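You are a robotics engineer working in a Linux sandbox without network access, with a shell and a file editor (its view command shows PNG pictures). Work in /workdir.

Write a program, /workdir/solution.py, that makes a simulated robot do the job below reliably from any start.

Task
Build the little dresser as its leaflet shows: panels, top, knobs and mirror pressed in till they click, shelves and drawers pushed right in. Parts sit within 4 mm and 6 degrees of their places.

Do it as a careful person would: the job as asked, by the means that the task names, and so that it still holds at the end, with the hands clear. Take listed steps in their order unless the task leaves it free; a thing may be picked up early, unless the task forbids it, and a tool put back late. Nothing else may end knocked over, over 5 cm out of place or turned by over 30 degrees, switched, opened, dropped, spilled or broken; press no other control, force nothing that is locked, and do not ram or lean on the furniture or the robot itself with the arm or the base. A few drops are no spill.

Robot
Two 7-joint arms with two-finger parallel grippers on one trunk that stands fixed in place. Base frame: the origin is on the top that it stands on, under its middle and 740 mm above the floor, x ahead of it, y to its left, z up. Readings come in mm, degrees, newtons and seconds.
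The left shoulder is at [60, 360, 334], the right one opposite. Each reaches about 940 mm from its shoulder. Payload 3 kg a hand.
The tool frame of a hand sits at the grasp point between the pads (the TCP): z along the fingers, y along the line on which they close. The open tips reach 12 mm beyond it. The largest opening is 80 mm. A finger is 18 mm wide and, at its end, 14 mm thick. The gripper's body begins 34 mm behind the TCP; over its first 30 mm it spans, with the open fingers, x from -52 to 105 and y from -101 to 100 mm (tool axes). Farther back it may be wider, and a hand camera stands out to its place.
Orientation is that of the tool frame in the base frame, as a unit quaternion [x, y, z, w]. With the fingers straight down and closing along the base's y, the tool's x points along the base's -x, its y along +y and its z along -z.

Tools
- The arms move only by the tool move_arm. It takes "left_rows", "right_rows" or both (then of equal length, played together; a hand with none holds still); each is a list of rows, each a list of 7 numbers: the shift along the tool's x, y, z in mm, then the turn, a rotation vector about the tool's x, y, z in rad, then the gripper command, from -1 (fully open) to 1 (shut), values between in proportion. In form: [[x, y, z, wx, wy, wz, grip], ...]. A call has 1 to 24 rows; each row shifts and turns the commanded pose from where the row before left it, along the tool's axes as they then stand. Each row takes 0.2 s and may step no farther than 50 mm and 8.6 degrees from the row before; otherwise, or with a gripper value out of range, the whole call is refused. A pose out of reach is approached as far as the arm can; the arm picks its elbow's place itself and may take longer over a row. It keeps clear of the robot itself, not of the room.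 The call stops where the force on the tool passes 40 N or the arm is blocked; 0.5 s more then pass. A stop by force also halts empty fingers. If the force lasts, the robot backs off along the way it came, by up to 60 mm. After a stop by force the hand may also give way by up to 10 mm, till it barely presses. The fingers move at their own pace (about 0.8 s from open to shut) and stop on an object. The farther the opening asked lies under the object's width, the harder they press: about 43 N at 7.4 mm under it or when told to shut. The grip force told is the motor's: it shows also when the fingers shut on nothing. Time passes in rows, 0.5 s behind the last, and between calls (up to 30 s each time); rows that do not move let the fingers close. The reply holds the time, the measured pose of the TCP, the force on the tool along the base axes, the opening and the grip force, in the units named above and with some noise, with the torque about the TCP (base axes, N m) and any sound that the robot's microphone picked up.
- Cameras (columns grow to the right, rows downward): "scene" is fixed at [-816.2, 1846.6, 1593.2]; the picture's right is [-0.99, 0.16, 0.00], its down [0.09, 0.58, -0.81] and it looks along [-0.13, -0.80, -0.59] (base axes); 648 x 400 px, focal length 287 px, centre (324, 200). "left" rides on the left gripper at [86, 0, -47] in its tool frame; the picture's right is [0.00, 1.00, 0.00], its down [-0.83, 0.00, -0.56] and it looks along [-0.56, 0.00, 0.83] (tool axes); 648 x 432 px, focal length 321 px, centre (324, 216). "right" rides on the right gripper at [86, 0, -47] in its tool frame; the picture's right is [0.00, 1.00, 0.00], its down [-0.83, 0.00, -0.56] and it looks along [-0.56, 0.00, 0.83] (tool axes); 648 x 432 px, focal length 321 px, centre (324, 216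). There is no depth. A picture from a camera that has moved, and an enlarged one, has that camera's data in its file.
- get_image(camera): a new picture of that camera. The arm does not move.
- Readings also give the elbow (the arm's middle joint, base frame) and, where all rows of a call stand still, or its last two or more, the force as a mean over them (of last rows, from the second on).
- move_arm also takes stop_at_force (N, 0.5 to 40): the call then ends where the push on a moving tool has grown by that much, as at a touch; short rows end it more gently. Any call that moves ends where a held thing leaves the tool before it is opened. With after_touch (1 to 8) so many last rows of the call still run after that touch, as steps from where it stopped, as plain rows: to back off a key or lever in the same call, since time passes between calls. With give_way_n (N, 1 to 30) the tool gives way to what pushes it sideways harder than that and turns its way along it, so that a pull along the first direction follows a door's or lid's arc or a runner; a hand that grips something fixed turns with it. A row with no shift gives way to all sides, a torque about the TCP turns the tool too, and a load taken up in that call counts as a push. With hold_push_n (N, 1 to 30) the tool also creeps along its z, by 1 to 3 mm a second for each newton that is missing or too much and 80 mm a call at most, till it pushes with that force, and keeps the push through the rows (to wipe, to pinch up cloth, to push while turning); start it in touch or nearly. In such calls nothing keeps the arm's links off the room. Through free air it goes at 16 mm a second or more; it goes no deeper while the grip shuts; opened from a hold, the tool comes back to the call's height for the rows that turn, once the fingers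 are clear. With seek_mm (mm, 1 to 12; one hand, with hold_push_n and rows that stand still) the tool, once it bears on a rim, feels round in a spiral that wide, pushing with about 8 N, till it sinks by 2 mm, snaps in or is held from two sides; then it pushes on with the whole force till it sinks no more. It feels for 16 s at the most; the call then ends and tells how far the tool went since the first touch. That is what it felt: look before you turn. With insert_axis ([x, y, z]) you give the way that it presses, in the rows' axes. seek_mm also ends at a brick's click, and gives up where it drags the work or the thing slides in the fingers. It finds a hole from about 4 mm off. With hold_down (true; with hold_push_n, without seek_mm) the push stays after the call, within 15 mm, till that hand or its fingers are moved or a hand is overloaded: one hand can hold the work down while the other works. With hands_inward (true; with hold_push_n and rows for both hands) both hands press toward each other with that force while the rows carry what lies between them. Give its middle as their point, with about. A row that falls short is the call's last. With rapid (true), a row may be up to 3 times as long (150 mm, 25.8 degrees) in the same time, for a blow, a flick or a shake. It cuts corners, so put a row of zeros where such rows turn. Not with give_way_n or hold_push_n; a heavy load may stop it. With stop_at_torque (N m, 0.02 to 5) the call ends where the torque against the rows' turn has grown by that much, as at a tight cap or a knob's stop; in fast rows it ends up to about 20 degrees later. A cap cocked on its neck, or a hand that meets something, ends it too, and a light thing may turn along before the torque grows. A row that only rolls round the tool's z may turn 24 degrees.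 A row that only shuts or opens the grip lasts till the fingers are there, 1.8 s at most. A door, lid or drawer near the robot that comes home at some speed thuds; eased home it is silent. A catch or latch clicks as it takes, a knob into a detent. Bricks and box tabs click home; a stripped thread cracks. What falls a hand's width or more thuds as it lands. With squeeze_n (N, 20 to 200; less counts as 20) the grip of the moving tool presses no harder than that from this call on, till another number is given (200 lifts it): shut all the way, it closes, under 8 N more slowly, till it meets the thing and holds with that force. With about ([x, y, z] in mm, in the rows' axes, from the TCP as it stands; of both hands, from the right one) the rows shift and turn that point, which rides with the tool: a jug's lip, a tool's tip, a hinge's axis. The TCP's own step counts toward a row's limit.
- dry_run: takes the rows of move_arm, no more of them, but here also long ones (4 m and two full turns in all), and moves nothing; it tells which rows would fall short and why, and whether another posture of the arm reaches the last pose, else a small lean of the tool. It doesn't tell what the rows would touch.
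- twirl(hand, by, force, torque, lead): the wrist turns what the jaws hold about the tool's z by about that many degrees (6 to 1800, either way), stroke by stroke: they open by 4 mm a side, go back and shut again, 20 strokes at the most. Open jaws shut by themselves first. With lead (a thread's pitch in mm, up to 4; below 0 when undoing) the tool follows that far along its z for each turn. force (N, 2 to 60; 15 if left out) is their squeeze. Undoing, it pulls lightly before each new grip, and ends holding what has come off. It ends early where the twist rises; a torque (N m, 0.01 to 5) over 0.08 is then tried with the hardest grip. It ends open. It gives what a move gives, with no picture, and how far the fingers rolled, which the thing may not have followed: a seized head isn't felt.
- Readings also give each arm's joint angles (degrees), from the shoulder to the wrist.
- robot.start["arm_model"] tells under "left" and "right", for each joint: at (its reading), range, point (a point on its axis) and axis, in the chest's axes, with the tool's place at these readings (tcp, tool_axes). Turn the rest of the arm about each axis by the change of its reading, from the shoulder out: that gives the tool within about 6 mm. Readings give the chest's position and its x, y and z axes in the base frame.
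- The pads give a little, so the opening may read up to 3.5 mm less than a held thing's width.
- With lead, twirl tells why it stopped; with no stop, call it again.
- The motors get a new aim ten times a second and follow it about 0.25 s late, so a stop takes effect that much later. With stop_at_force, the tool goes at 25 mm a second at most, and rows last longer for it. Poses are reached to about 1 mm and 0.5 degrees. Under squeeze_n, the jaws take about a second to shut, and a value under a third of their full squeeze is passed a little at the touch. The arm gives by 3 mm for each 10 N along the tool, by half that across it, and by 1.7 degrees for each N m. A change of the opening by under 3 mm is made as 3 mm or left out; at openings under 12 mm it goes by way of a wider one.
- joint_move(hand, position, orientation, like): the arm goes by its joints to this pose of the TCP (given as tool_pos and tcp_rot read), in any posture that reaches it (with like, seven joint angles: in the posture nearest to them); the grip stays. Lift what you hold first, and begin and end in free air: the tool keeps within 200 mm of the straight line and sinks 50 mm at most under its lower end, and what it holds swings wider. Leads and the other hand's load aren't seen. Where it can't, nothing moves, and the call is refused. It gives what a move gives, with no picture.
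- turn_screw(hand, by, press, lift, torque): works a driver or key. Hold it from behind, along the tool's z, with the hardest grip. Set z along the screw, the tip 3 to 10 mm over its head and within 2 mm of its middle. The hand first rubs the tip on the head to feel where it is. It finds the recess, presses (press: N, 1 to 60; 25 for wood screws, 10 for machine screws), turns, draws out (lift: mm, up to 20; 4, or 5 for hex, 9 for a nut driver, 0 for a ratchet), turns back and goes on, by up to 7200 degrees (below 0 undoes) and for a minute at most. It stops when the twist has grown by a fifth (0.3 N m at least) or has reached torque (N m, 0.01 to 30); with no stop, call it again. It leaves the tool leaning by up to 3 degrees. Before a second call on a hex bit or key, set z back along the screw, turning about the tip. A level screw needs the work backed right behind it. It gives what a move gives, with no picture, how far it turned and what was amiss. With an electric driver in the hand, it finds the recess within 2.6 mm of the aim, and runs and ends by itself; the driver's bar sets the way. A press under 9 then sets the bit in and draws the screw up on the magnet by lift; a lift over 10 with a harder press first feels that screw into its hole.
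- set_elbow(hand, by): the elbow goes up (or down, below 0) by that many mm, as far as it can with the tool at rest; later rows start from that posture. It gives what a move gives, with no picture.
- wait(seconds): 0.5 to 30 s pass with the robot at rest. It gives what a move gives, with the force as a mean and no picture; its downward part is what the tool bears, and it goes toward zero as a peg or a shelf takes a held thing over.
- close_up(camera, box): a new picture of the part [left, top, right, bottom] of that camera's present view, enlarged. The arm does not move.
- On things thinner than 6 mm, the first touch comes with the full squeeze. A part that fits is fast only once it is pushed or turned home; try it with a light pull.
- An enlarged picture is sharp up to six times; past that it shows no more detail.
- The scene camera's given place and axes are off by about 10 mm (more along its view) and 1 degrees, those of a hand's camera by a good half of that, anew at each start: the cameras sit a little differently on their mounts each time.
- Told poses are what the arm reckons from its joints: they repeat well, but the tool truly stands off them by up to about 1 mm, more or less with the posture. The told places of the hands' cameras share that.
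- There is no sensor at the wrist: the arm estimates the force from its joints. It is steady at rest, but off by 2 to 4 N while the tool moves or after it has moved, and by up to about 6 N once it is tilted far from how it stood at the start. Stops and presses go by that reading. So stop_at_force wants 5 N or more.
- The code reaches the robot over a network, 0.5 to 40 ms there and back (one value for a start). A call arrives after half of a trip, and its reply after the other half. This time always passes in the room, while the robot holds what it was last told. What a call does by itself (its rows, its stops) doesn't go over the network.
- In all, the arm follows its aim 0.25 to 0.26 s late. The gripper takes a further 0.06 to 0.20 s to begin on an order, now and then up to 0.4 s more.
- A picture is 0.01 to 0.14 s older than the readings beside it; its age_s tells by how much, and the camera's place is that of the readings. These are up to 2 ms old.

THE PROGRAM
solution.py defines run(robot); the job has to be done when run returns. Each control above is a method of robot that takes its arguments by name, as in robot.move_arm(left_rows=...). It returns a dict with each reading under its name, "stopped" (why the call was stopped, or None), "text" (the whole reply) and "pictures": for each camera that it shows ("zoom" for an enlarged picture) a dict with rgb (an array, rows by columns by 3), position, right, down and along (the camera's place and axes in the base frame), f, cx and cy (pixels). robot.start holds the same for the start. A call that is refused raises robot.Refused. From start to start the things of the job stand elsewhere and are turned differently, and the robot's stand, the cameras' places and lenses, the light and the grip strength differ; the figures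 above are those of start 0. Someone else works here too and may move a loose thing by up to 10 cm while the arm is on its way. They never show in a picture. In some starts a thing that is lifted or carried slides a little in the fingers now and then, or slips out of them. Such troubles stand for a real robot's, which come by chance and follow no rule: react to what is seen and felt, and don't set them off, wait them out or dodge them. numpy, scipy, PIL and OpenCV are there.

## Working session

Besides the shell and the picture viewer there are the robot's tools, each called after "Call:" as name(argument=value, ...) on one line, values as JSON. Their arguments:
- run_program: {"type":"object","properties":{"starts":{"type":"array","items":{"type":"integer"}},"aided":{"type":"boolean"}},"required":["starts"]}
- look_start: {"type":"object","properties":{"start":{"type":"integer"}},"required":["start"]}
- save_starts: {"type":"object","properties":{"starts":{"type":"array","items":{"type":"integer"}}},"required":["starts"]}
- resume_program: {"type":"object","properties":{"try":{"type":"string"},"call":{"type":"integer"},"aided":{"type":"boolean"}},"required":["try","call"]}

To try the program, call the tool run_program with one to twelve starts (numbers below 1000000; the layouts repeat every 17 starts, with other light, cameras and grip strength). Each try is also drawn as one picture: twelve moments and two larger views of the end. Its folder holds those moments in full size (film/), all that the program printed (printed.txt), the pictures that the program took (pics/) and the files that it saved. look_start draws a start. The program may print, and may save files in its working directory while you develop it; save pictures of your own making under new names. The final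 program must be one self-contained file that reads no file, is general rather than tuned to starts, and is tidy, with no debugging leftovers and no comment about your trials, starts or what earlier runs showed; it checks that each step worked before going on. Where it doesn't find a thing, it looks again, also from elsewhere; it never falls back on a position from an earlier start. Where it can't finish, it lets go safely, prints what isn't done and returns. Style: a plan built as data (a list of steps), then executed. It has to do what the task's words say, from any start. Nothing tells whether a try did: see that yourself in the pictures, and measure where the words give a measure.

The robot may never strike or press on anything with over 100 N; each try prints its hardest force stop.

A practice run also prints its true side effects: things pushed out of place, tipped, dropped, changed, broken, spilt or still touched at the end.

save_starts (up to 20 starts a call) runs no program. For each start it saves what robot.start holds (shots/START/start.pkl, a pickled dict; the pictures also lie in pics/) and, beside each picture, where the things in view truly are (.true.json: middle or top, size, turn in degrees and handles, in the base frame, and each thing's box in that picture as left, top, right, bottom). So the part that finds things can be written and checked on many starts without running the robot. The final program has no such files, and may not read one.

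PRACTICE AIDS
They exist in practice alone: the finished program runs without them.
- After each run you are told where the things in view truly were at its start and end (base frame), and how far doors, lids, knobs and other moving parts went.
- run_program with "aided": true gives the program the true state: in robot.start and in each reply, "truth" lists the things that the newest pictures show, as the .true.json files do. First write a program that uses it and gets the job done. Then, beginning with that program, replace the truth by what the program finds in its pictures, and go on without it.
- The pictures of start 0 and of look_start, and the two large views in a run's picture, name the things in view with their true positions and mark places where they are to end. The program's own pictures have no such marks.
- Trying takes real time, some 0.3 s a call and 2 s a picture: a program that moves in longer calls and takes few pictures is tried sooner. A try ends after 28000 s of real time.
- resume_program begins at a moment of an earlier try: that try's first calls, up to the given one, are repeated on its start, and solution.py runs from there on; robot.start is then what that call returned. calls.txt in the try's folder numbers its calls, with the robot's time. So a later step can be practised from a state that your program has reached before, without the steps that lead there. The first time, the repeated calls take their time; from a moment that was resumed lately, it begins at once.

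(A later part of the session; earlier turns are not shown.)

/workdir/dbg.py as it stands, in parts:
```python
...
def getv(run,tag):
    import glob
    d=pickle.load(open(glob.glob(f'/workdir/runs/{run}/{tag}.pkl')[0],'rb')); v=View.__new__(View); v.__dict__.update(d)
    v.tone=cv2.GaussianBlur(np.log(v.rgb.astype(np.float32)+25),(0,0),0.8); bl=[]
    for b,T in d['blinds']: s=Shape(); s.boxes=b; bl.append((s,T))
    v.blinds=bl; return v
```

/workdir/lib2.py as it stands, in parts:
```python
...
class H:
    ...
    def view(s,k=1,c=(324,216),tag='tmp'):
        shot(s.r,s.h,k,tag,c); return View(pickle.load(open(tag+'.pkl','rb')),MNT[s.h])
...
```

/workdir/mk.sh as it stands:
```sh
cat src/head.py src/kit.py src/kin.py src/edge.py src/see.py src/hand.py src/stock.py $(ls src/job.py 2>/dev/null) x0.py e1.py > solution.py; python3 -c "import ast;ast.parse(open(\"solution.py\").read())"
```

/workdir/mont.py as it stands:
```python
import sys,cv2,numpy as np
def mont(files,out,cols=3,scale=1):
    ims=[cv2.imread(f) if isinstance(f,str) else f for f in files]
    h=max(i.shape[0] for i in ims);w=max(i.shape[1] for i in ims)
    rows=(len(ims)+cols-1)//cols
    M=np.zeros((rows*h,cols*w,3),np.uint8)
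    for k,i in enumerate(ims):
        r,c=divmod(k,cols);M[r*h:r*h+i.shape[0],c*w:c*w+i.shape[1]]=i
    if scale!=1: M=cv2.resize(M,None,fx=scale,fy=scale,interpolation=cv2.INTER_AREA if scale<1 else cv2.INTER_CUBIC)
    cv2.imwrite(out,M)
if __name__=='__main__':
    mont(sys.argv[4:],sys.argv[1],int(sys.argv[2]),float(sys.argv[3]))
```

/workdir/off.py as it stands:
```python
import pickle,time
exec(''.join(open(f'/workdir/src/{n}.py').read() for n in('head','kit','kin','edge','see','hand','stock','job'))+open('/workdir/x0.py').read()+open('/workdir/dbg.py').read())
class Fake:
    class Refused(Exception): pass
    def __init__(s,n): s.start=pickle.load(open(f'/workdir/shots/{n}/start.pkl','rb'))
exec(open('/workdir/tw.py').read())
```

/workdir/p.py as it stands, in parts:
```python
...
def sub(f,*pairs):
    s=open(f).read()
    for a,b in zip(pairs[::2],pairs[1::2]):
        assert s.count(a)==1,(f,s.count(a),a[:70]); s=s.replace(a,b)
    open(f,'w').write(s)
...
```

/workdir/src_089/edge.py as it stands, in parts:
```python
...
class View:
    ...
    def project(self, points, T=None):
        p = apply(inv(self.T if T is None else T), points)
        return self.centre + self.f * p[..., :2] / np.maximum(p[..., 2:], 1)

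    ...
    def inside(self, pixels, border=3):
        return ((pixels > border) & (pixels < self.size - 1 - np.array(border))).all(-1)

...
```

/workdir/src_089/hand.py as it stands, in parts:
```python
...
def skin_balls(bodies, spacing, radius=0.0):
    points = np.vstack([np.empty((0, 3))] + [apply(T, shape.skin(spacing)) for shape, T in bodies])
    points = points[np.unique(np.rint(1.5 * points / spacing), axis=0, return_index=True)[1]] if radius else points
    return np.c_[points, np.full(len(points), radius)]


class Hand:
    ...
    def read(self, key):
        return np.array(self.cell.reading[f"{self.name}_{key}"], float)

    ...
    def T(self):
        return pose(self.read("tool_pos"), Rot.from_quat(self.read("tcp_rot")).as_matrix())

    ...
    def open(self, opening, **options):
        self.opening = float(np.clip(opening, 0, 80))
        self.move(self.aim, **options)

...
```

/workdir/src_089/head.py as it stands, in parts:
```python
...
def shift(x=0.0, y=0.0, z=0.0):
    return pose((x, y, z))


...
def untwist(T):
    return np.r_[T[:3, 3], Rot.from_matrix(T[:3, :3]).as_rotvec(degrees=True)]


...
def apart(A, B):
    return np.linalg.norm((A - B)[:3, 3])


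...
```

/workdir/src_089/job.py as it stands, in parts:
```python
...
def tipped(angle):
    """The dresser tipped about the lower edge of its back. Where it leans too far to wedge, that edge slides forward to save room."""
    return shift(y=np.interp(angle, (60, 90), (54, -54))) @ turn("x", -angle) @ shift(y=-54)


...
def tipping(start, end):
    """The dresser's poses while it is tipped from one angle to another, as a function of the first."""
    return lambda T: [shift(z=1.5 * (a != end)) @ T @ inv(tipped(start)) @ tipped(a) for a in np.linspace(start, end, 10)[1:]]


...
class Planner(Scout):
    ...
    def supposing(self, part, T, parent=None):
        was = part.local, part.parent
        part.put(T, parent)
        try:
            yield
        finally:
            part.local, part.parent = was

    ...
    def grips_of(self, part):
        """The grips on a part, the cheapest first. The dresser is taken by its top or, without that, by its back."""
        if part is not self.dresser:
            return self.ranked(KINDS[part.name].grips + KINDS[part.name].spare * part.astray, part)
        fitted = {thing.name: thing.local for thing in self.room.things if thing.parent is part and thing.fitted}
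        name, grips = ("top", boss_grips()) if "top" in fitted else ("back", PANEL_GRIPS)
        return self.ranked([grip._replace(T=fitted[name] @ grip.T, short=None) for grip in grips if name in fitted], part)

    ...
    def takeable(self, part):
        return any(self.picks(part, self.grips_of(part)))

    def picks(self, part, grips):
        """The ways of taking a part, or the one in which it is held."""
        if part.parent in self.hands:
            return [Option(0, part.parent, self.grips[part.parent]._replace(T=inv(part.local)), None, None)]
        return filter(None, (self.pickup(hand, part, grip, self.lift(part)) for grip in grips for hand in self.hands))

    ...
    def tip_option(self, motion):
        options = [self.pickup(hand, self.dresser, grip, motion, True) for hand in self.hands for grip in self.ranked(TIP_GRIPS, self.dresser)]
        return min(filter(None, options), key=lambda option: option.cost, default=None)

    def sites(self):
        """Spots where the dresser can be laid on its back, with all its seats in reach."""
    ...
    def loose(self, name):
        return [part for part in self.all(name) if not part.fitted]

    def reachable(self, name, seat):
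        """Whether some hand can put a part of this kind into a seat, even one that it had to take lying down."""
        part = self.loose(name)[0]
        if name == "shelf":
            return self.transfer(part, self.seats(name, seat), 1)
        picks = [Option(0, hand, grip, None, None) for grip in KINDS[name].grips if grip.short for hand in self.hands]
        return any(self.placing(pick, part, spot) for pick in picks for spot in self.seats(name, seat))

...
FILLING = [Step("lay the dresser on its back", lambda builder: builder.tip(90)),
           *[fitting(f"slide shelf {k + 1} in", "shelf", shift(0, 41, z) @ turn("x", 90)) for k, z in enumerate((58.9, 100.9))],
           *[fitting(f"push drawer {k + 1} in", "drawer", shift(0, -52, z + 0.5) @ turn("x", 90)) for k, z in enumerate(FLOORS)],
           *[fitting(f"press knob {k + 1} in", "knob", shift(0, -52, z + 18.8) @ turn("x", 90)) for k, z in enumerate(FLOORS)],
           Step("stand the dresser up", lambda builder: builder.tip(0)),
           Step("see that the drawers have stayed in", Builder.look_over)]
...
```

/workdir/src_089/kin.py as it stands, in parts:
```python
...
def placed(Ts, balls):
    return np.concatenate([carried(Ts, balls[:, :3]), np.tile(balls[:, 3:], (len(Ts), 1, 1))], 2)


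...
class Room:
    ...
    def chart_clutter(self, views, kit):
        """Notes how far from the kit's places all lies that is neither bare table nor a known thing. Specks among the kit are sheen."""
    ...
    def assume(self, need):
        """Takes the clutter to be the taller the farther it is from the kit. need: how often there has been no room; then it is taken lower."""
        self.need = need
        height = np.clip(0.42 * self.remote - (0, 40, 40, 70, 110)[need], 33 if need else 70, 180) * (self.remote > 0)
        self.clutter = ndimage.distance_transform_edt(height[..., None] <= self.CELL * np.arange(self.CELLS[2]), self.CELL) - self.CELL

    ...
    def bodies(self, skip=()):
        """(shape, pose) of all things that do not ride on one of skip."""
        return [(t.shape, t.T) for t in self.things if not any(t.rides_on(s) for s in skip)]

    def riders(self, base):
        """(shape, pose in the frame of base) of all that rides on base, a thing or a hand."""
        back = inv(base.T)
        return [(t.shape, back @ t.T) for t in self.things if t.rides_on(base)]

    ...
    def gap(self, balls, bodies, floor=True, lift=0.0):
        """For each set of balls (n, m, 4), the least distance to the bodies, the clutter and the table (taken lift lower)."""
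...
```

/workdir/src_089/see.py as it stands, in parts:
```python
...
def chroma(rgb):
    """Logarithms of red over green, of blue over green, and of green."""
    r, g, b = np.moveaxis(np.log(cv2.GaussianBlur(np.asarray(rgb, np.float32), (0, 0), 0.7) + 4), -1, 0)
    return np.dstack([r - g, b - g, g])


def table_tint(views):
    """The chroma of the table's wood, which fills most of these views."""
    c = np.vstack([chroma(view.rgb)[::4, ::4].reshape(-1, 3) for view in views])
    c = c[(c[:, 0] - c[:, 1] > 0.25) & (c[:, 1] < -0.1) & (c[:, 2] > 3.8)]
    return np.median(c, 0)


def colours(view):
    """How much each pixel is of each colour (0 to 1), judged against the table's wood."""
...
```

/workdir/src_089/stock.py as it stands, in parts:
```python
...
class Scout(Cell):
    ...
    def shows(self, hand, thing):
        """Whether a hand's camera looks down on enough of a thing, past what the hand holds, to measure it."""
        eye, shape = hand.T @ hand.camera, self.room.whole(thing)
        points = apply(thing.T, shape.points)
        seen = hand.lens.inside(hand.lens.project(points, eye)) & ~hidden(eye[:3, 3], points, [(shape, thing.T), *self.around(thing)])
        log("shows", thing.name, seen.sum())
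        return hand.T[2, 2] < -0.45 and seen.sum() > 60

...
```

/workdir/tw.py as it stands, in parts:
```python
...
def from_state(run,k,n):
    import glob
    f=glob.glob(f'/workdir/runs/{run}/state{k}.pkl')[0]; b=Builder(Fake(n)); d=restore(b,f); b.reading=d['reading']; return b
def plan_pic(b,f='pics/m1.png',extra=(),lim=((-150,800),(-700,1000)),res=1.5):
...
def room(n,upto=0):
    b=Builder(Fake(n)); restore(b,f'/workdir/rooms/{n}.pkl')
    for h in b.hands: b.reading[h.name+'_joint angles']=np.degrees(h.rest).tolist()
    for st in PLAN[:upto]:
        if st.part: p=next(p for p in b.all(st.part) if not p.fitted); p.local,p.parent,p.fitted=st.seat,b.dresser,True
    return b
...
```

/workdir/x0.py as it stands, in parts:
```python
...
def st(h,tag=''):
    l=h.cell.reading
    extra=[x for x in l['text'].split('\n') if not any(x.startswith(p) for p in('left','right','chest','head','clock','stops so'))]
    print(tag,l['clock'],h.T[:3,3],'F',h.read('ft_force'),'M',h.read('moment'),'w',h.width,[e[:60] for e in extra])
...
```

```bash
cd /workdir && cat > t20.py <<'E'
exec(open('off.py').read())
b=from_state('089_start119',6,0)
d=b.dresser
for need in (0,2,4):
    b.room.assume(need)
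    print('need',need,'takeable',b.takeable(d),[ (p.hand.name,round(p.cost,1)) for p in itertools.islice(b.picks(d,b.grips_of(d)),5)])
    t=time.time()
    for k,s in enumerate(b.sites()):
        if k>25: break
        with b.supposing(d,s.T):
            arc=[d.T@tipped(a) for a in (0,30,60,70,80,90)]
            g=b.room.gap(placed(arc, skin_balls(b.room.riders(d), 20)), b.room.bodies([d]), lift=50).min()
            tp=bool(b.tip_option(tipping(0,90)))
            with b.supposing(d,arc[-1]):
                near=[(p.name,b.takeable(p)) for p in b.loose("shelf")+b.loose("drawer") if apart(p.T,arc[-1]@shift(z=80))<300]
                fl=[int(bool(b.reachable(st.part,st.seat))) for st in FILLING if b.loose(st.part)]
        print(untwist(s.T).round()[[0,1,5]],round(s.cost,1),round(g),tp,near,fl)
    print(time.time()-t)
plan_pic(b)
E
python3 t20.py 2>&1 | cut -c1-200
```

```text
need 0 takeable True [('left', np.float64(2.0)), ('right', np.float64(2.9)), ('left', np.float64(3.5)), ('right', np.float64(1.7)), ('left', np.float64(3.3))]
0.24363231658935547
need 2 takeable True [('left', np.float64(2.0)), ('right', np.float64(2.9)), ('left', np.float64(3.1)), ('right', np.float64(1.7)), ('left', np.float64(3.3))]
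0.43943285942077637
need 4 takeable True [('left', np.float64(2.0)), ('right', np.float64(2.9)), ('left', np.float64(3.0)), ('right', np.float64(1.7)), ('left', np.float64(3.3))]
0.45140647888183594
```

View /workdir/pics/m1.png

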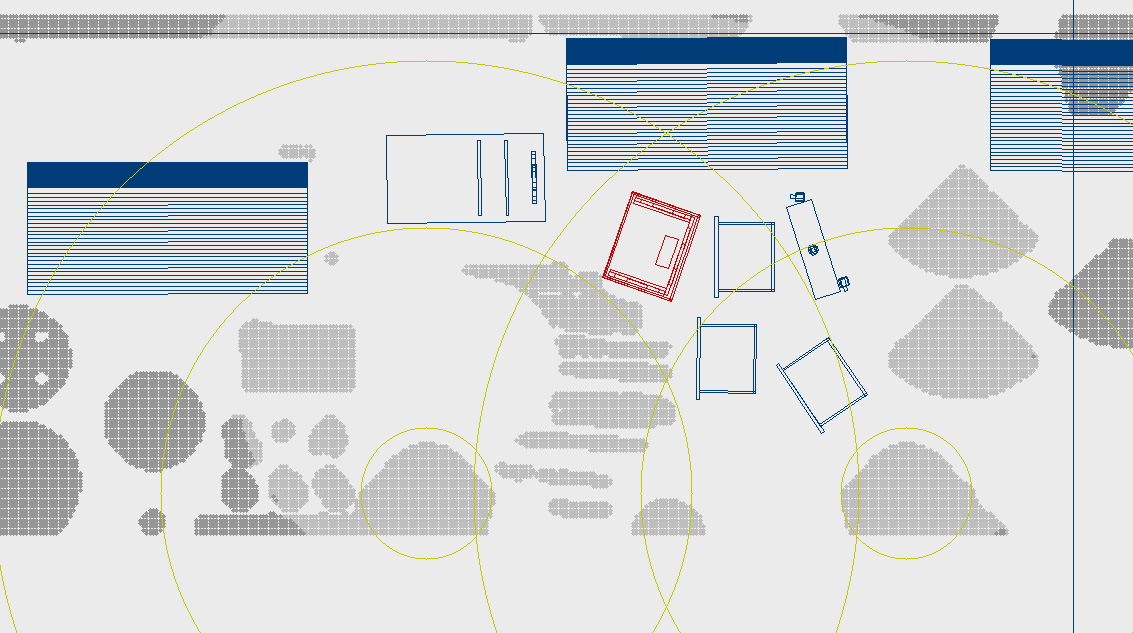

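```bash
cd /workdir && sed -n 100,199p src/kin.py; sed -n 1,140p src/stock.py
```

```text
    return d.min((-1, -2), initial=np.inf)


class Thing:
    """Something on the table. With a parent (another thing, or a hand) it rides along with that."""

    def __init__(self, name, shape, T=None, parent=None):
        self.name, self.shape, self.local, self.parent = name, shape, T, parent
        self.fitted = self.astray = False

    @property
    def T(self):
        return self.local if self.parent is None else self.parent.T @ self.local

    @property
    def root(self):
        return self.parent.root if isinstance(self.parent, Thing) else self

    def rides_on(self, other):
        return other is self or other is self.parent or isinstance(self.parent, Thing) and self.parent.rides_on(other)

    def put(self, T, parent=None):
        self.local, self.parent = T if parent is None else inv(parent.T) @ T, parent


class Room:
    """What the arms have to keep clear of: the table, known things, and a distance field of unknown clutter."""

    CORNER, CELL, CELLS = np.array([0.0, -750, 0]), 5.0, (156, 400, 40)

    def __init__(self):
        self.things = [Thing("wall", Shape().solid((750, 900), span(2000), (0, 2000)), np.eye(4)),
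                       Thing("side wall", Shape().solid(span(2000), (-200, 0), (0, 2000)), shift(y=-610))]
        self.clutter, self.remote, self.need = np.full(self.CELLS, 200.0), np.zeros(self.CELLS[:2]), 0

    def chart_clutter(self, views, kit):
        """Notes how far from the kit's places all lies that is neither bare table nor a known thing. Specks among the kit are sheen."""
        chart = Chart(views, self.CORNER[:2], (self.CORNER + self.CELL * np.array(self.CELLS))[:2], self.CELL, self.bodies()[2:])
        covered = ndimage.binary_opening(np.maximum(chart.footprints("wood", (0,)), chart.footprints("wood", (10,))) < 0.1, np.ones((2, 2)))
        remote = np.min([np.hypot(chart.x - x, chart.y - y) for x, y in kit], 0)
        bulky = ndimage.binary_dilation(ndimage.binary_opening(covered, np.ones((9, 9))), iterations=7)
        self.remote = remote * (covered & (bulky | (remote > 135)))
        self.assume(0)

    def assume(self, need):
        """Takes the clutter to be the taller the farther it is from the kit. need: how often there has been no room; then it is taken lower."""
        self.need = need
        height = np.clip(0.42 * self.remote - (0, 40, 40, 70, 110)[need], 33 if need else 70, 180) * (self.remote > 0)
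        self.clutter = ndimage.distance_transform_edt(height[..., None] <= self.CELL * np.arange(self.CELLS[2]), self.CELL) - self.CELL

    def is_clutter(self, points):
        """Which points lie on clutter, by the wall, or off the part of the table that is charted."""
        off = ((points < self.CORNER) | (points > self.CORNER + self.CELL * np.array(self.CELLS) - (55, 0, 0))).any(1)
        return off | (self.gap(np.c_[points, np.zeros(len(points))][:, None], [], lift=50) < 3)

    def bodies(self, skip=()):
        """(shape, pose) of all things that do not ride on one of skip."""
        return [(t.shape, t.T) for t in self.things if not any(t.rides_on(s) for s in skip)]

    def riders(self, base):
        """(shape, pose in the frame of base) of all that rides on base, a thing or a hand."""
        back = inv(base.T)
        return [(t.shape, back @ t.T) for t in self.things if t.rides_on(base)]

    def corners(self, base):
        """The corners of the box round a thing and what is fitted to it."""
        boxes = self.whole(base).boxes
        return apply(base.T, list(itertools.product(*zip(boxes[:, 0].min(0), boxes[:, 1].max(0)))))

    def whole(self, base):
        """One shape of a thing and all that is fitted to it."""
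        shape = Shape(base.shape.round)
        for part, T in self.riders(base):
            shape.add(part, T)
        return shape

    def ground(self, skip):
        """A function that tells, for points on the table, how far they lie from what stands on it."""
        x, y = np.meshgrid(*[self.CORNER[k] + self.CELL * np.arange(self.CELLS[k]) for k in (0, 1)], indexing="ij")
        spare = self.gap(np.stack([x, y, 0 * x + 8, 0 * x], -1).reshape(-1, 1, 4), self.bodies(skip), lift=50).reshape(x.shape)
        return lambda points: ndimage.map_coordinates(spare, np.moveaxis((points - self.CORNER)[..., :2] / self.CELL, -1, 0), order=1, cval=-1)

    def gap(self, balls, bodies, floor=True, lift=0.0):
        """For each set of balls (n, m, 4), the least distance to the bodies, the clutter and the table (taken lift lower)."""
        centres, radii = balls[..., :3], balls[..., 3]
        least = np.full(radii.shape, 45.0)
        if floor:
            cell = np.rint((centres - self.CORNER) / self.CELL).astype(int)
            kept = np.clip(cell, 0, np.array(self.CELLS) - 1)
            beyond = self.CELL * np.linalg.norm(cell - kept, axis=-1)
            least = np.minimum(least, np.minimum(centres[..., 2] + lift, np.hypot(self.clutter[tuple(np.moveaxis(kept, -1, 0))], beyond)) - radii)
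        for shape, T in bodies:
            local = (centres - T[:3, 3]) @ T[:3, :3]
            outside = np.maximum(shape.boxes[:, 0].min(0) - local, local - shape.boxes[:, 1].max(0)).max(-1) - radii
            near = outside < least
            if near.any():
                d = np.maximum(shape.boxes[:, 0] - local[near][:, None], local[near][:, None] - shape.boxes[:, 1])
                d = np.linalg.norm(np.maximum(d, 0), axis=2) + np.minimum(d.max(2), 0)
                least[near] = np.minimum(least[near], d.min(1) - radii[near])
        return least.min(-1, initial=45.0)


# ---------------------------------------------------------------- what lies on the table

LYING_DRAWER, STANDING_DRAWER = turn("x", 90) @ shift(z=44.45), shift(0, -18.5, 88.9)
LYING_KNOB, KNOB_HOLES = shift(z=8) @ turn("x", 90) @ shift(z=-4), [shift(0, y, 18) for y in (-50, 0, 50)]
UPENDED_SHELF = shift(z=88) @ DOWN
COLOURS = {"plinth": "blue", "back": "blue", "side": "blue", "top": "blue", "shelf": "pink", "drawer": "white", "knob": "gold",
           "mirror": "gold grey", "knob block": "brown", "panel block": "brown", "leaflet": "blue pink white gold brown"}
BLOCK_SLOTS = [("back", shift(0, 102.5, 19)), ("side", shift(0, 61.5, 19)), ("side", shift(0, 20.5, 19)),
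               ("shelf", shift(0, -20.5, 5)), ("shelf", shift(0, -61.5, 5)), ("mirror", shift(0, -102.5, 19))]
BOARD = [("blue", (2, 18), patch(span(68), span(54)))]
PATTERNS = {
    "leaflet": [("white brown blue pink gold", (0,), [(span(230), (-115, 0), -1), (span(210), (-97, 90), 1)]),
                ("white", (0,), [(span(210), (-112, -97), -1), (span(210), (-97, -75), 1)])],
    "plinth": BOARD, "top": BOARD,
    "drawer": [("white", (33,), patch(span(53), span(46), 20))],
    "knob block": [("brown", (3, 17), patch(span(20), span(72)))],
    "panel block": [("brown pink blue gold", (0, 19), patch(span(66), span(118)))]}


def steepest(views, T):
    """The view that shows a place best."""
    def merit(view):
        ring = apply(shift(*T[:2, 3]), [(x, y, 20) for x in (-60, 0, 60) for y in (-60, 0, 60)])
        seen = view.inside(view.project(ring)) & ~hidden(view.T[:3, 3], ring, view.blinds)
        return seen.mean() - 0.3 * np.linalg.norm((view.T - T)[:2, 3]) / view.T[2, 3]
    return max(views, key=merit)


def settled(shape, T, rest, turns, views, others=(), doubt=5.0, swing=3.0):
    """The best fit of a shape that rests on the table at about T, turned by any of turns."""
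    fits = [Fit(shape, T @ turn("z", a) @ rest, [steepest(views, T)], (doubt, doubt, 0, 0, 0, swing), others, inv(rest)) for a in turns]
    return max(fits, key=lambda fit: fit.score)


def bedded(shape, T, angle=2.0, gap=2.0):
    """The pose T, made to rest squarely on the table if it does so within angle and gap. A round shape is turned to have its y up."""
    if shape.round:
        T, angle = T @ turn("z", np.degrees(np.arctan2(-T[2, 0], T[2, 1]))), max(angle, 9)
    up = np.rint(0.7 * T[2, :3])
    lowest = lambda T: apply(T, shape.boxes.reshape(-1, 3))[:, 2].min() - 0.8 * shape.round
    if up @ T[2, :3] < np.cos(np.radians(angle)) or lowest(T) > gap:
        return T
    T = T @ shift(*shape.middle) @ pose(R=Rot.from_rotvec(unit(np.cross(up, T[2, :3]) + 1e-9) * np.arccos(min(up @ T[2, :3], 1))).as_matrix())
    return shift(z=-lowest(T @ shift(*-shape.middle))) @ T @ shift(*-shape.middle)


def locate(shape, views, alike, others, line, hints):
    """The best fit of a shape in any attitude, near a line of sight or as one of hints has it. All views but the first are enlarged."""
    def best(starts, spread, count):
        fits = [Fit(shape, T, views, np.resize(spread, 6), others, inv(T) @ shift(*apply(T, shape.middle))) for T in starts]
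        return sorted(fits, key=lambda fit: -fit.proof)[:count]

    def resting(T, turns):
        T = bedded(shape, T, 30, 40)
        return [bedded(shape, T @ shift(*shape.middle) @ R @ shift(*-shape.middle), 30, 40) for R in turns]
    starts, faces = guesses(shape, views[1:] or views, alike, others, line), [pose(R=R) for R in Rot.create_group("O").as_matrix()]
    fits = best(starts + hints, 3, 3)
    fits += best([fit.T for fit in fits] + [T for fit in fits for T in resting(fit.T, faces) if T[2, :3] @ fit.T[2, :3] > 0.85], 4, 2)
    if max(fit.score for fit in fits) < 0.55:
        fits += best([fit.T for fit in best([T for start in starts[:8:4] for T in resting(start, faces)], (8, 8, 0, 0, 0, 5), 4)], 3, 2)
    return max(fits + best([fit.T for fit in fits], 1.5, 1), key=lambda fit: fit.proof)


class Missing(Trouble):
    """A thing is not where it was. places: where else it may be."""

    def __init__(self, thing, *places):
        super().__init__(f"the {thing.name} is not where it was")
        self.thing, self.places = thing, places


SURVEY = {"left": [(330, 130), (470, 420), (360, 720)], "right": [(330, -130), (470, -400)]}
CALIBRATION = [(-100, 0, 0, 190), (0, 0, 0, 190), (100, 0, 0, 190), (50, -90, 90, 300), (-50, -90, -90, 300)]
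SHAPES = {"plinth": PLINTH, "top": TOP, "back": BACK, "side": SIDE, "shelf": SHELF, "drawer": DRAWER, "knob": KNOB, "mirror": MIRROR,
          "leaflet": LEAFLET, "panel block": PANEL_BLOCK, "knob block": KNOB_BLOCK}


class Scout(Cell):
    """Finds the kit, and keeps what is known of it up to date."""

    def add(self, name, T, parent=None):
        self.room.things.append(Thing(name, SHAPES[name], T, parent))
        return self.room.things[-1]

    def all(self, name):
        return [thing for thing in self.room.things if thing.name == name]

    def survey(self):
        """Looks the table over, calibrates the cameras and takes stock."""
        views = {hand: [] for hand in self.hands}
        for hand in self.hands:
            hand.glide(shift(z=max(0, 380 - hand.T[2, 3])) @ hand.T, stop_at_force=25)
        for aside in ((0, 0), (-70, 90), (50, -90)):
            self.room.things[2:] = [Thing("unknown", Shape().solid((100, 770), span(1500), (0, 200)).solid((360, 770), span(1500), (0, 270)), HERE)]
            for hand in self.hands:
                hand.other.park()
                views[hand] += [hand.look() for place in SURVEY[hand.name] if hand.overlook(*np.add(place, aside), 600)]
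                hand.tint = table_tint(views[hand])
                for view in views[hand]:
                    view.tint = hand.tint
            if self.take_stock(sum(views.values(), [])):
                break
        else:
            raise Trouble("the kit is not all there")
        for hand in self.hands[::-1]:
            self.calibrate(hand)
            for view in views[hand]:
                view.remount(hand.mount)
        self.take_stock(sum(views.values(), []))
        block = self.all("knob block")[0]
        view = self.overlook(block.T[:2, 3]).look(self.room.corners(block), 20)
        fits = [settled(KNOB_BLOCK, block.T @ shift(x), HERE, (0,), [view], self.around(block)) for x in (0, -10, 10)]
        block.put(max(fits, key=lambda fit: fit.score).T)
        log("knob block", *[fit.score for fit in fits])
        for _ in KNOB_HOLES:
            self.add("knob", *self.find_knob(block))
        for drawer in self.all("drawer"):
            self.face_drawer(drawer)

    def take_stock(self, views):
        """Replaces all that is known by what the views show. Tells whether that is the whole kit."""
        del self.room.things[2:]
        for score, T in Chart(views, (0, -1000), (800, 1400), 4.0).match(PATTERNS["leaflet"], range(-120, -59, 2), 4):
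            if score > 0.55:
                fit = Fit(LEAFLET_FACE, T, views, (8, 8, 0, 0, 0, 1.5))
                self.add("leaflet", fit.T if fit.score > 0.45 else T)
        chart = Chart(views, (0, -700), (760, 1100), 3.0, self.room.bodies()[2:])
        places = lambda name, count, least: [T for score, T in chart.match(PATTERNS[name], range(0, 180, 5), count) if score > least]
        boards, drawers, knob_blocks = places("plinth", 2, 0.6), places("drawer", 3, 0.62), places("knob block", 1, 0.5)
        if len(boards) < 2 or len(drawers) < 3 or not knob_blocks:
            return False
        fits = [[settled(shape, T, HERE, (0, 180), views) for shape in (PLINTH, TOP)] for T in boards]
        plinth, top = max([(fits[0][0], fits[1][1]), (fits[1][0], fits[0][1])], key=lambda pair: pair[0].score + pair[1].score)
        self.dresser = self.add("plinth", plinth.T)
        self.add("top", top.T)
        for T in drawers:
            self.add("drawer", settled(DRAWER, T, LYING_DRAWER, (0, 180), views).T)
        self.add("knob block", settled(KNOB_BLOCK, knob_blocks[0], HERE, (0,), views).T)
```

```bash
cd /workdir && cat > t21.py <<'E'
exec(open('off.py').read())
from mont import mont
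ims=[]
for k in range(1,7):
    v=getv('089_start119','v%03d'%k); ims.append(v.rgb[...,::-1].copy()); print(k,v.T[:3,3].round())
mont(ims,'pics/m1.png',3,0.7)
E
python3 t21.py; sed -n 1,120p src/see.py; sed -n 140,165p src/stock.py
```

```text
1 [330. 130. 600.]
2 [470. 420. 600.]
3 [360. 721. 600.]
4 [ 329. -130.  600.]
5 [ 470. -400.  600.]
6 [391. 101. 237.]


# ---------------------------------------------------------------- finding things by their colour

def chroma(rgb):
    """Logarithms of red over green, of blue over green, and of green."""
    r, g, b = np.moveaxis(np.log(cv2.GaussianBlur(np.asarray(rgb, np.float32), (0, 0), 0.7) + 4), -1, 0)
    return np.dstack([r - g, b - g, g])


def table_tint(views):
    """The chroma of the table's wood, which fills most of these views."""
    c = np.vstack([chroma(view.rgb)[::4, ::4].reshape(-1, 3) for view in views])
    c = c[(c[:, 0] - c[:, 1] > 0.25) & (c[:, 1] < -0.1) & (c[:, 2] > 3.8)]
    return np.median(c, 0)


def colours(view):
    """How much each pixel is of each colour (0 to 1), judged against the table's wood."""
    red, blue, light = np.moveaxis(chroma(view.rgb) - view.tint, -1, 0)
    warm = red + 0.5 * blue
    over = lambda value, level, soft: np.clip(0.5 + (value - level) / soft, 0, 1).astype(np.float32)
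    pale, cold = over(blue - 0.1 * light, 0.12, 0.06), over(blue - warm, 0.42, 0.1)
    return {"wood": over(-np.abs(warm), -0.05, 0.03) * (1 - pale) * over(blue, -0.17, 0.06),
            "brown": over(warm, 0.055, 0.04) * over(-warm, -0.24, 0.1) * over(-blue, -0.24, 0.08) * over(blue, -0.2, 0.1),
            "white": pale * (1 - cold) * over(-np.abs(warm + 0.01), -0.07, 0.04) * over(light, -0.7, 0.3),
            "grey": pale,
            "blue": cold,
            "pink": over(warm, 0.24, 0.1) * over(blue, 0.15, 0.1),
            "gold": over(-blue, 0.16, 0.1) * over(-warm, -0.08, 0.06)}


def silhouettes(view, bodies, border):
    """The pixels that the bodies cover, with a border (mm) round them."""
    mask = np.zeros(view.rgb.shape[:2], np.uint8)
    for shape, T in bodies:
        for box in shape.boxes:
            corners = apply(T, list(itertools.product(*(box + [[-border], [border]]).T)))
            if apply(inv(view.T), corners)[:, 2].max() > 20:
                cv2.fillConvexPoly(mask, cv2.convexHull(view.project(corners).clip(-9000, 9000).astype(np.int32)), 1)
    return mask > 0


class Chart:
    """The table from above, in square cells, as several views show it. The bodies known pass for bare table."""

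    def __init__(self, views, low, high, cell, known=()):
        self.views, self.cell = views, cell
        self.x, self.y = np.meshgrid(*[np.arange(a, b, cell) for a, b in zip(low, high)], indexing="ij")
        self.steep = np.array([(1 + ((self.x - x) ** 2 + (self.y - y) ** 2) / z ** 2) ** -6 for x, y, z in (v.T[:3, 3] for v in views)])
        self.colours = [colours(view) for view in views]
        for view, shares in zip(views, self.colours):
            explained, blind = silhouettes(view, known, 4), silhouettes(view, view.blinds, 3)
            for name, share in shares.items():
                share[explained], share[blind] = 0.7 * (name == "wood"), np.nan

    def layer(self, names, z):
        """For each view, how much the cells at height z show of these colours; not a number where it does not see them."""
        layers = []
        for view, shares in zip(self.views, self.colours):
            pixels = view.project(np.dstack([self.x, self.y, np.full(self.x.shape, z)])).astype(np.float32)
            share = sum(shares[name] for name in names.split()).clip(0, 1)
            layers.append(cv2.remap(share, pixels, None, cv2.INTER_LINEAR, borderValue=float("nan")))
        return np.array(layers)

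    def vote(self, layers):
        """The mean of the views, the steep ones counting most; a half where none sees."""
        weights = np.where(np.isnan(layers), 0, self.steep)
        return ((weights * np.nan_to_num(layers)).sum(0) + 0.001) / (weights.sum(0) + 0.002)

    def footprints(self, names, heights):
        """From 1 where the column over a cell has these colours to -1 where it has not."""
        return 2 * np.min([self.vote(self.layer(names, z)) for z in heights], 0).astype(np.float32) - 1

    def match(self, patterns, yaws, count):
        """The best places (score, pose) for patterns: each colours, heights, and rectangles (x span, y span, sign) drawn in order."""
        patterns = [(self.footprints(names, heights), boxes) for names, heights, boxes in patterns]
        reach = int(max(np.hypot(np.abs(x).max(), np.abs(y).max()) for _, boxes in patterns for x, y, _ in boxes) / self.cell) + 1
        u, v = self.cell * np.mgrid[-reach:reach + 1, -reach:reach + 1]
        best, turned = np.full(self.x.shape, -1.0), np.zeros(self.x.shape)
        for yaw in yaws:
            c, s = np.cos(np.radians(yaw)), np.sin(np.radians(yaw))
            score = 0
            for chart, boxes in patterns:
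                kernel = np.zeros(u.shape, np.float32)
                for (x0, x1), (y0, y1), weight in boxes:
                    kernel[(c * u + s * v >= x0) & (c * u + s * v < x1) & (c * v - s * u >= y0) & (c * v - s * u < y1)] = weight
                for part in (kernel > 0, kernel < 0):
                    kernel[part] /= np.abs(kernel[part]).sum()
                score = score + cv2.filter2D(chart, -1, kernel / np.abs(kernel).sum(), borderType=cv2.BORDER_CONSTANT) / len(patterns)
            turned[score > best] = yaw
            best = np.maximum(best, score)
        peaks = np.argwhere(best == ndimage.maximum_filter(best, reach + 1))
        peaks = sorted(map(tuple, peaks), key=lambda k: -best[k])[:count]
        return [(best[k], shift(self.x[k], self.y[k]) @ turn("z", turned[k])) for k in peaks]


def patch(x, y, rim=12.0):
    """The pattern of a rectangle with something else round it."""
    return [((x[0] - rim, x[1] + rim), (y[0] - rim, y[1] + rim), -1), (x, y, 1)]



# ---------------------------------------------------------------- finding a part in any attitude

def strays(view, alike):
    """How much each pixel has the colours in alike, and the pixels that the bodies listed there for their colour do not explain."""
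    shares = colours(view)
    stray = sum(shares[name] * ~silhouettes(view, bodies + view.blinds, 4) for name, bodies in alike.items()) > 0.5
    return sum(shares[name] for name in alike).clip(0, 1), cv2.morphologyEx(stray.astype(np.uint8), cv2.MORPH_OPEN, np.ones((3, 3)))


def sight(view, pixel, bodies):
    """The ends of the last stretch of a pixel's line of sight, before it meets the table or one of the bodies."""
    heights = np.arange(0, 200, 10)
    floor = heights[hidden(view.T[:3, 3], np.array([view.meets(pixel, z + 25) for z in heights]), bodies).argmin()]
    return np.array([view.meets(pixel, floor + z) for z in (0, 130)])


def patches(view, alike, others, radius, is_clutter, place):
        self.add("knob block", settled(KNOB_BLOCK, knob_blocks[0], HERE, (0,), views).T)
        block = self.add("panel block", HERE)
        for name, T in BLOCK_SLOTS:
            self.add(name, T, block)
        fit = self.block_on(chart, block)
        block.put(fit.T)
        self.room.chart_clutter(views, [thing.T[:2, 3] for thing in self.room.things[2:] if thing.name != "leaflet"])
        return min(fit.score + 0.05, plinth.score, top.score) > 0.55

    def block_on(self, chart, block):
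        """The best fit on a chart of a block with what stands in it."""
        starts = [T @ shift(y=y) for _, T in chart.match(PATTERNS[block.name], range(0, 180, 5), 2) for y in (-41, -20, 0, 20, 41)]
        return max((settled(self.room.whole(block), T, HERE, (0, 180), chart.views, doubt=7) for T in starts), key=lambda fit: fit.score)

    def calibrate(self, hand):
        """Finds where the hand's camera truly sits, from views of one part from all round."""
        reach = lambda thing: abs(np.linalg.norm(thing.T[:2, 3] - hand.arm.points[0, :2]) - 470) + 150 * (thing.name == "drawer")
        for thing in sorted(self.all("plinth") + self.all("top") + self.all("drawer"), key=reach):
            middle = shift(*self.room.corners(thing).mean(0)[:2])
            for yaw in range(0, 360, 30):
                poses = [middle @ turn("z", yaw + a) @ shift(x, y, z) @ DOWN for a, x, y, z in CALIBRATION]
                postures = hand.fits(poses, 80, margin=20) > 0 and hand.postures(poses)
                if postures:
                    break
            else:
                continue
```

View /workdir/pics/m1.png

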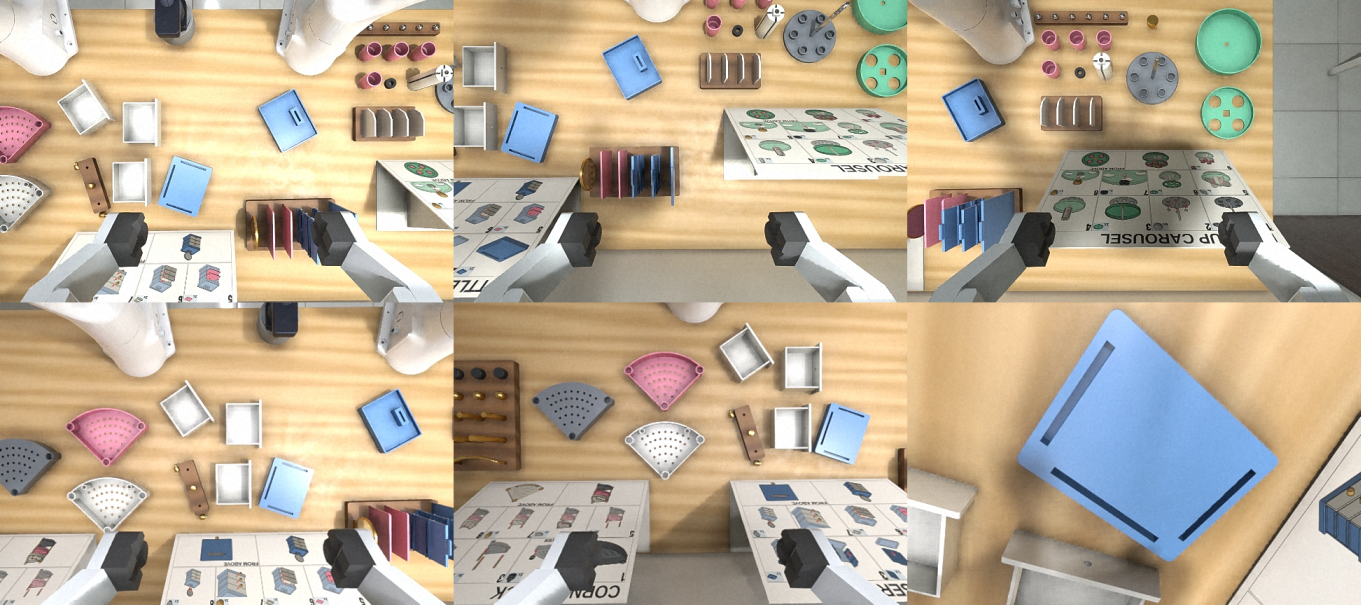

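```bash
cd /workdir && cat > t21.py <<'E'
exec(open('off.py').read())
from mont import mont
ims=[]
vs=[getv('089_start119','v%03d'%k) for k in range(1,6)]
for g in (vs[:3],vs[3:]):
    t=table_tint(g); print(t)
    for v in g: v.tint=t
for k,v in enumerate(vs):
    c=colours(v); ims.append(np.dstack([(c['wood']*255).astype(np.uint8)]*3)); ims[-1][v.rgb[...,0]>=250,0]=0
    for P in ((150,100,0),(200,80,0),(240,90,0),(300,120,0),(330,150,0)):
        px=v.project(np.array([P],float))[0].astype(int)
        if v.inside(px[None])[0]:
            r,b,l=(chroma(v.rgb)-v.tint)[px[1],px[0]]
            print(k,P,v.rgb[px[1],px[0]],'warm %.3f blue %.3f light %.2f'%(r+.5*b,b,l),c['wood'][px[1],px[0]].round(2))
mont(ims,'pics/m1.png',3,0.7)
E
python3 t21.py
```

```text
[ 0.16 -0.3   5.27]
[ 0.18 -0.29  5.17]
0 (150, 100, 0) [255 219 159] warm -0.013 blue -0.011 light 0.13 1.0
0 (200, 80, 0) [253 236 183] warm -0.071 blue 0.044 light 0.22 0.0
0 (240, 90, 0) [255 246 192] warm -0.093 blue 0.059 light 0.25 0.0
0 (300, 120, 0) [255 229 177] warm -0.037 blue 0.049 light 0.19 0.92
0 (330, 150, 0) [255 255 203] warm -0.119 blue 0.077 light 0.29 0.0
1 (150, 100, 0) [183 152 101] warm -0.015 blue -0.074 light -0.22 1.0
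1 (200, 80, 0) [216 183 134] warm 0.001 blue 0.002 light -0.03 1.0
1 (240, 90, 0) [248 212 158] warm 0.004 blue 0.018 light 0.11 1.0
1 (300, 120, 0) [249 209 150] warm 0.008 blue -0.016 light 0.09 1.0
1 (330, 150, 0) [255 229 174] warm -0.037 blue 0.038 light 0.18 0.93
2 (330, 150, 0) [254 229 174] warm -0.044 blue 0.030 light 0.19 0.71
3 (150, 100, 0) [253 211 155] warm -0.002 blue -0.001 light 0.20 1.0
3 (200, 80, 0) [255 227 175] warm -0.040 blue 0.042 light 0.27 0.83
3 (240, 90, 0) [255 242 192] warm -0.091 blue 0.064 light 0.33 0.0
3 (300, 120, 0) [252 232 186] warm -0.057 blue 0.072 light 0.29 0.25
3 (330, 150, 0) [255 253 202] warm -0.127 blue 0.070 light 0.37 0.0
4 (150, 100, 0) [246 203 153] warm 0.010 blue 0.008 light 0.17 1.0
4 (200, 80, 0) [245 206 152] warm -0.010 blue -0.008 light 0.18 1.0
4 (240, 90, 0) [252 215 165] warm -0.011 blue 0.034 light 0.23 1.0
4 (300, 120, 0) [249 211 158] warm -0.006 blue 0.008 light 0.19 1.0
4 (330, 150, 0) [255 229 179] warm -0.042 blue 0.047 light 0.27 0.76
```

View /workdir/pics/m1.png

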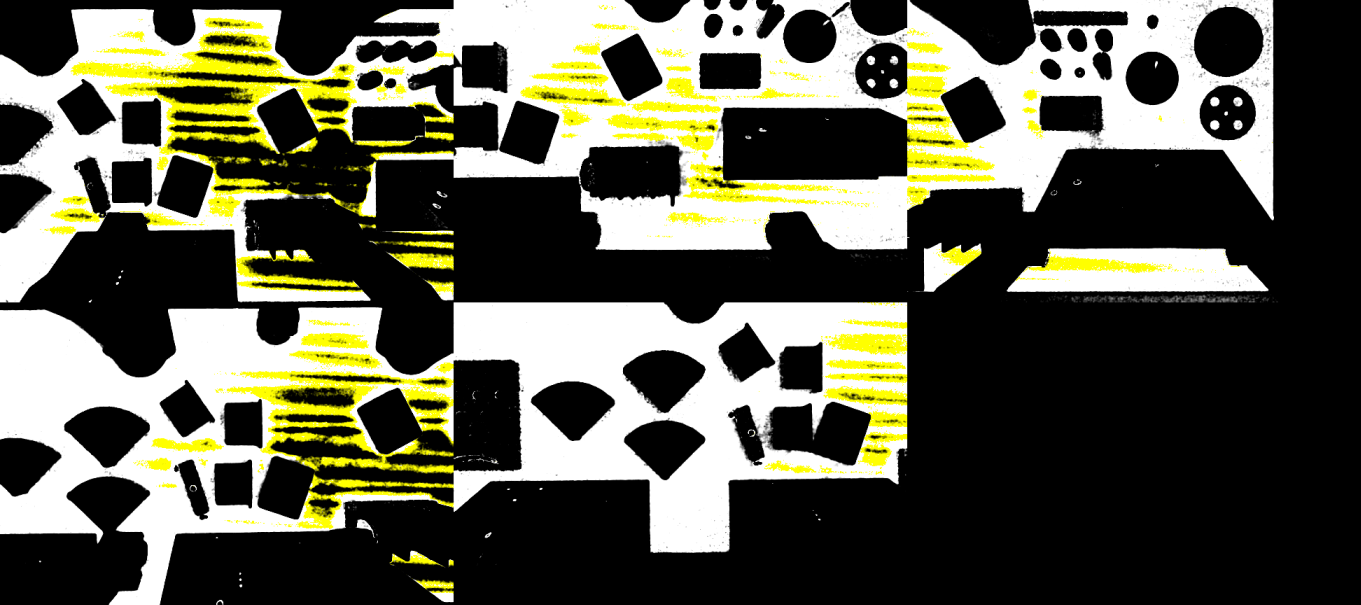

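```bash
cd /workdir && grep -n '"wood"' src/*.py | cut -c1-140 && python3 - <<'E'
from p import *
sub('src/see.py','''    """How much each pixel is of each colour (0 to 1), judged against the table's wood."""''','''    """How much each pixel is of each colour (0 to 1), judged against the table's wood. Where that glares, it is redder than it shows."""''',
'''    return {"wood": over(-np.abs(warm), -0.05, 0.03) *''','''    glare = cv2.blur(view.rgb[..., 0], (3, 3)) > 243
    return {"wood": over(-np.abs(warm * ~(glare & (warm < 0))), -0.05, 0.03) *''')
E
cat > t22.py <<'E'
exec(open('off.py').read())
from mont import mont
import glob,os
new=colours
def old(view):
    c=new(view); red, blue, light = np.moveaxis(chroma(view.rgb) - view.tint, -1, 0); warm=red+.5*blue
    c['wood']=c['wood']*np.clip(0.5+(0.05-np.abs(warm))/0.03,0,1).astype(np.float32); return c
res=[]
for run in sorted(glob.glob('runs/08[3479]_start*')):
    run=run[5:]
    try: b=from_state(run,1,int(run.split('start')[1])%17); vs=[getv(run,'v%03d'%k) for k in range(1,6)]
    except Exception as e: print(run,e); continue
    for g in (vs[:3],vs[3:]):
        t=table_tint(g)
        for v in g: v.tint=t
    out=[]
    for colours in (old,new):
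        b.room.chart_clutter(vs,[t.T[:2,3] for t in b.room.things[2:] if t.name not in('leaflet','knob')]); out.append(b.room.remote.copy())
    lost=(out[0]>0)&(out[1]==0)
    res.append((int(lost.sum()),run,out)); 
res.sort(key=lambda r:-r[0]); print([(r[0],r[1]) for r in res[:14]])
ims=[np.dstack([(o[1]>0)*255,(o[1]>0)*255,(o[0]>0)*255]).astype(np.uint8)[::-1,::-1].copy() for _,_,o in res[:9]]
mont(ims,'pics/m1.png',3,1)
E
python3 t22.py
```

```text
src/kin.py:138:        covered = ndimage.binary_opening(np.maximum(chart.footprints("wood", (0,)), chart.footprints("wood", (10,))) < 0.1, n
src/see.py:24:    return {"wood": over(-np.abs(warm), -0.05, 0.03) * (1 - pale) * over(blue, -0.17, 0.06),
src/see.py:55:                share[explained], share[blind] = 0.7 * (name == "wood"), np.nan
[(1485, '084_start99'), (1339, '083_start89'), (998, '089_start119'), (431, '083_start82'), (221, '084_start97'), (89, '087_start108'), (59, '084_start91'), (59, '087_start104'), (56, '084_start101'), (54, '089_start116'), (52, '083_start81'), (48, '083_start79'), (48, '087_start110'), (47, '089_start118')]
```

View /workdir/pics/m1.png

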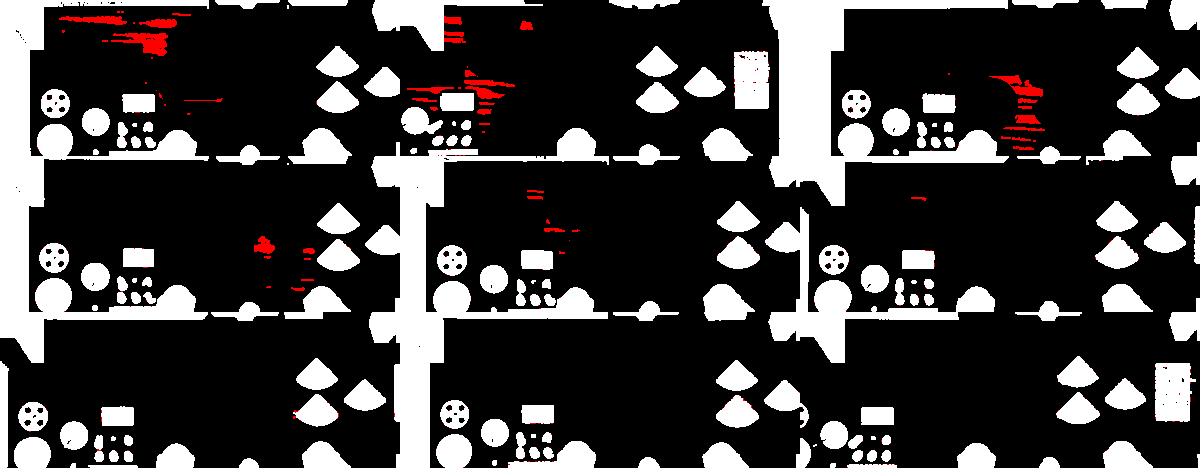

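```bash
cd /workdir && cat sm.sh; sh sm.sh 089 | tail -30 | cut -c1-200; sh mk.sh
```

```text
# sh sm.sh RUN -> short summary of each try
for d in runs/$1*/; do echo "$(basename $d): $(awk '/^done/{k=$2;ok=$3;c=$5} END{print "step",k,ok,c}' $d/log.txt)"; awk '/^  pic/{p=$2} /^==/{s=$2} /^TROUBLE|^LOST|pop|thud|crack|^seek/{l=substr($0,1,110); if(l!=last) print "   ",s,"#"p,l; last=l}' $d/log.txt | head -${2:-14}; done
089_start117: step 18 True 1150.20
    11 #71 TROUBLE the left arm does not get there
089_start118: step 18 True 1360.50
    2 #34 seek 0.39 stopped in row 2 (left hand): it sank and bears again, or is held from two sides; the commanded pose
    4 #42 TROUBLE the left hand did not get where it should
    4 #42 LOST top 20.40 ['heard: snap', 'heard: snap']
    4 #42 TROUBLE the top is not where it was
089_start119: step 5 False 268.50
    5 #41 TROUBLE there is no room to lay the dresser down
089_start120: step 18 True 1188.40
    10 #64 TROUBLE the drawer has shifted
    11 #71 TROUBLE the drawer is not between the fingers
    11 #72 TROUBLE the drawer is not where it was
    17 #108 seek 0.68 stopped in row 2 (right hand): it sank and bears again, or is held from two sides; the commanded pos
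089_start121: step 18 True 1161.50
    14 #93 TROUBLE no grip gets the knob to its place
089_start122: step 18 True 1216.40
    9 #53 TROUBLE the left arm does not get there
    12 #90 seek 1.35 stopped in row 2 (left hand): it sank and bears again, or is held from two sides; the commanded pose
089_start123: step 18 True 1239.20
    3 #33 TROUBLE the left hand did not get where it should
    3 #33 LOST side 0.00 ['heard: snap', 'heard: snap']
    3 #33 TROUBLE the side is not where it was
    14 #98 TROUBLE no grip gets the knob to its place
089_start124: step 18 True 1146.80
    15 #105 TROUBLE the plinth has shifted
089_start125: step 18 True 1117.80
089_start126: step 18 True 1208.30
    4 #38 TROUBLE the right arm does not get there
    17 #105 TROUBLE no grip gets the mirror to its place
```

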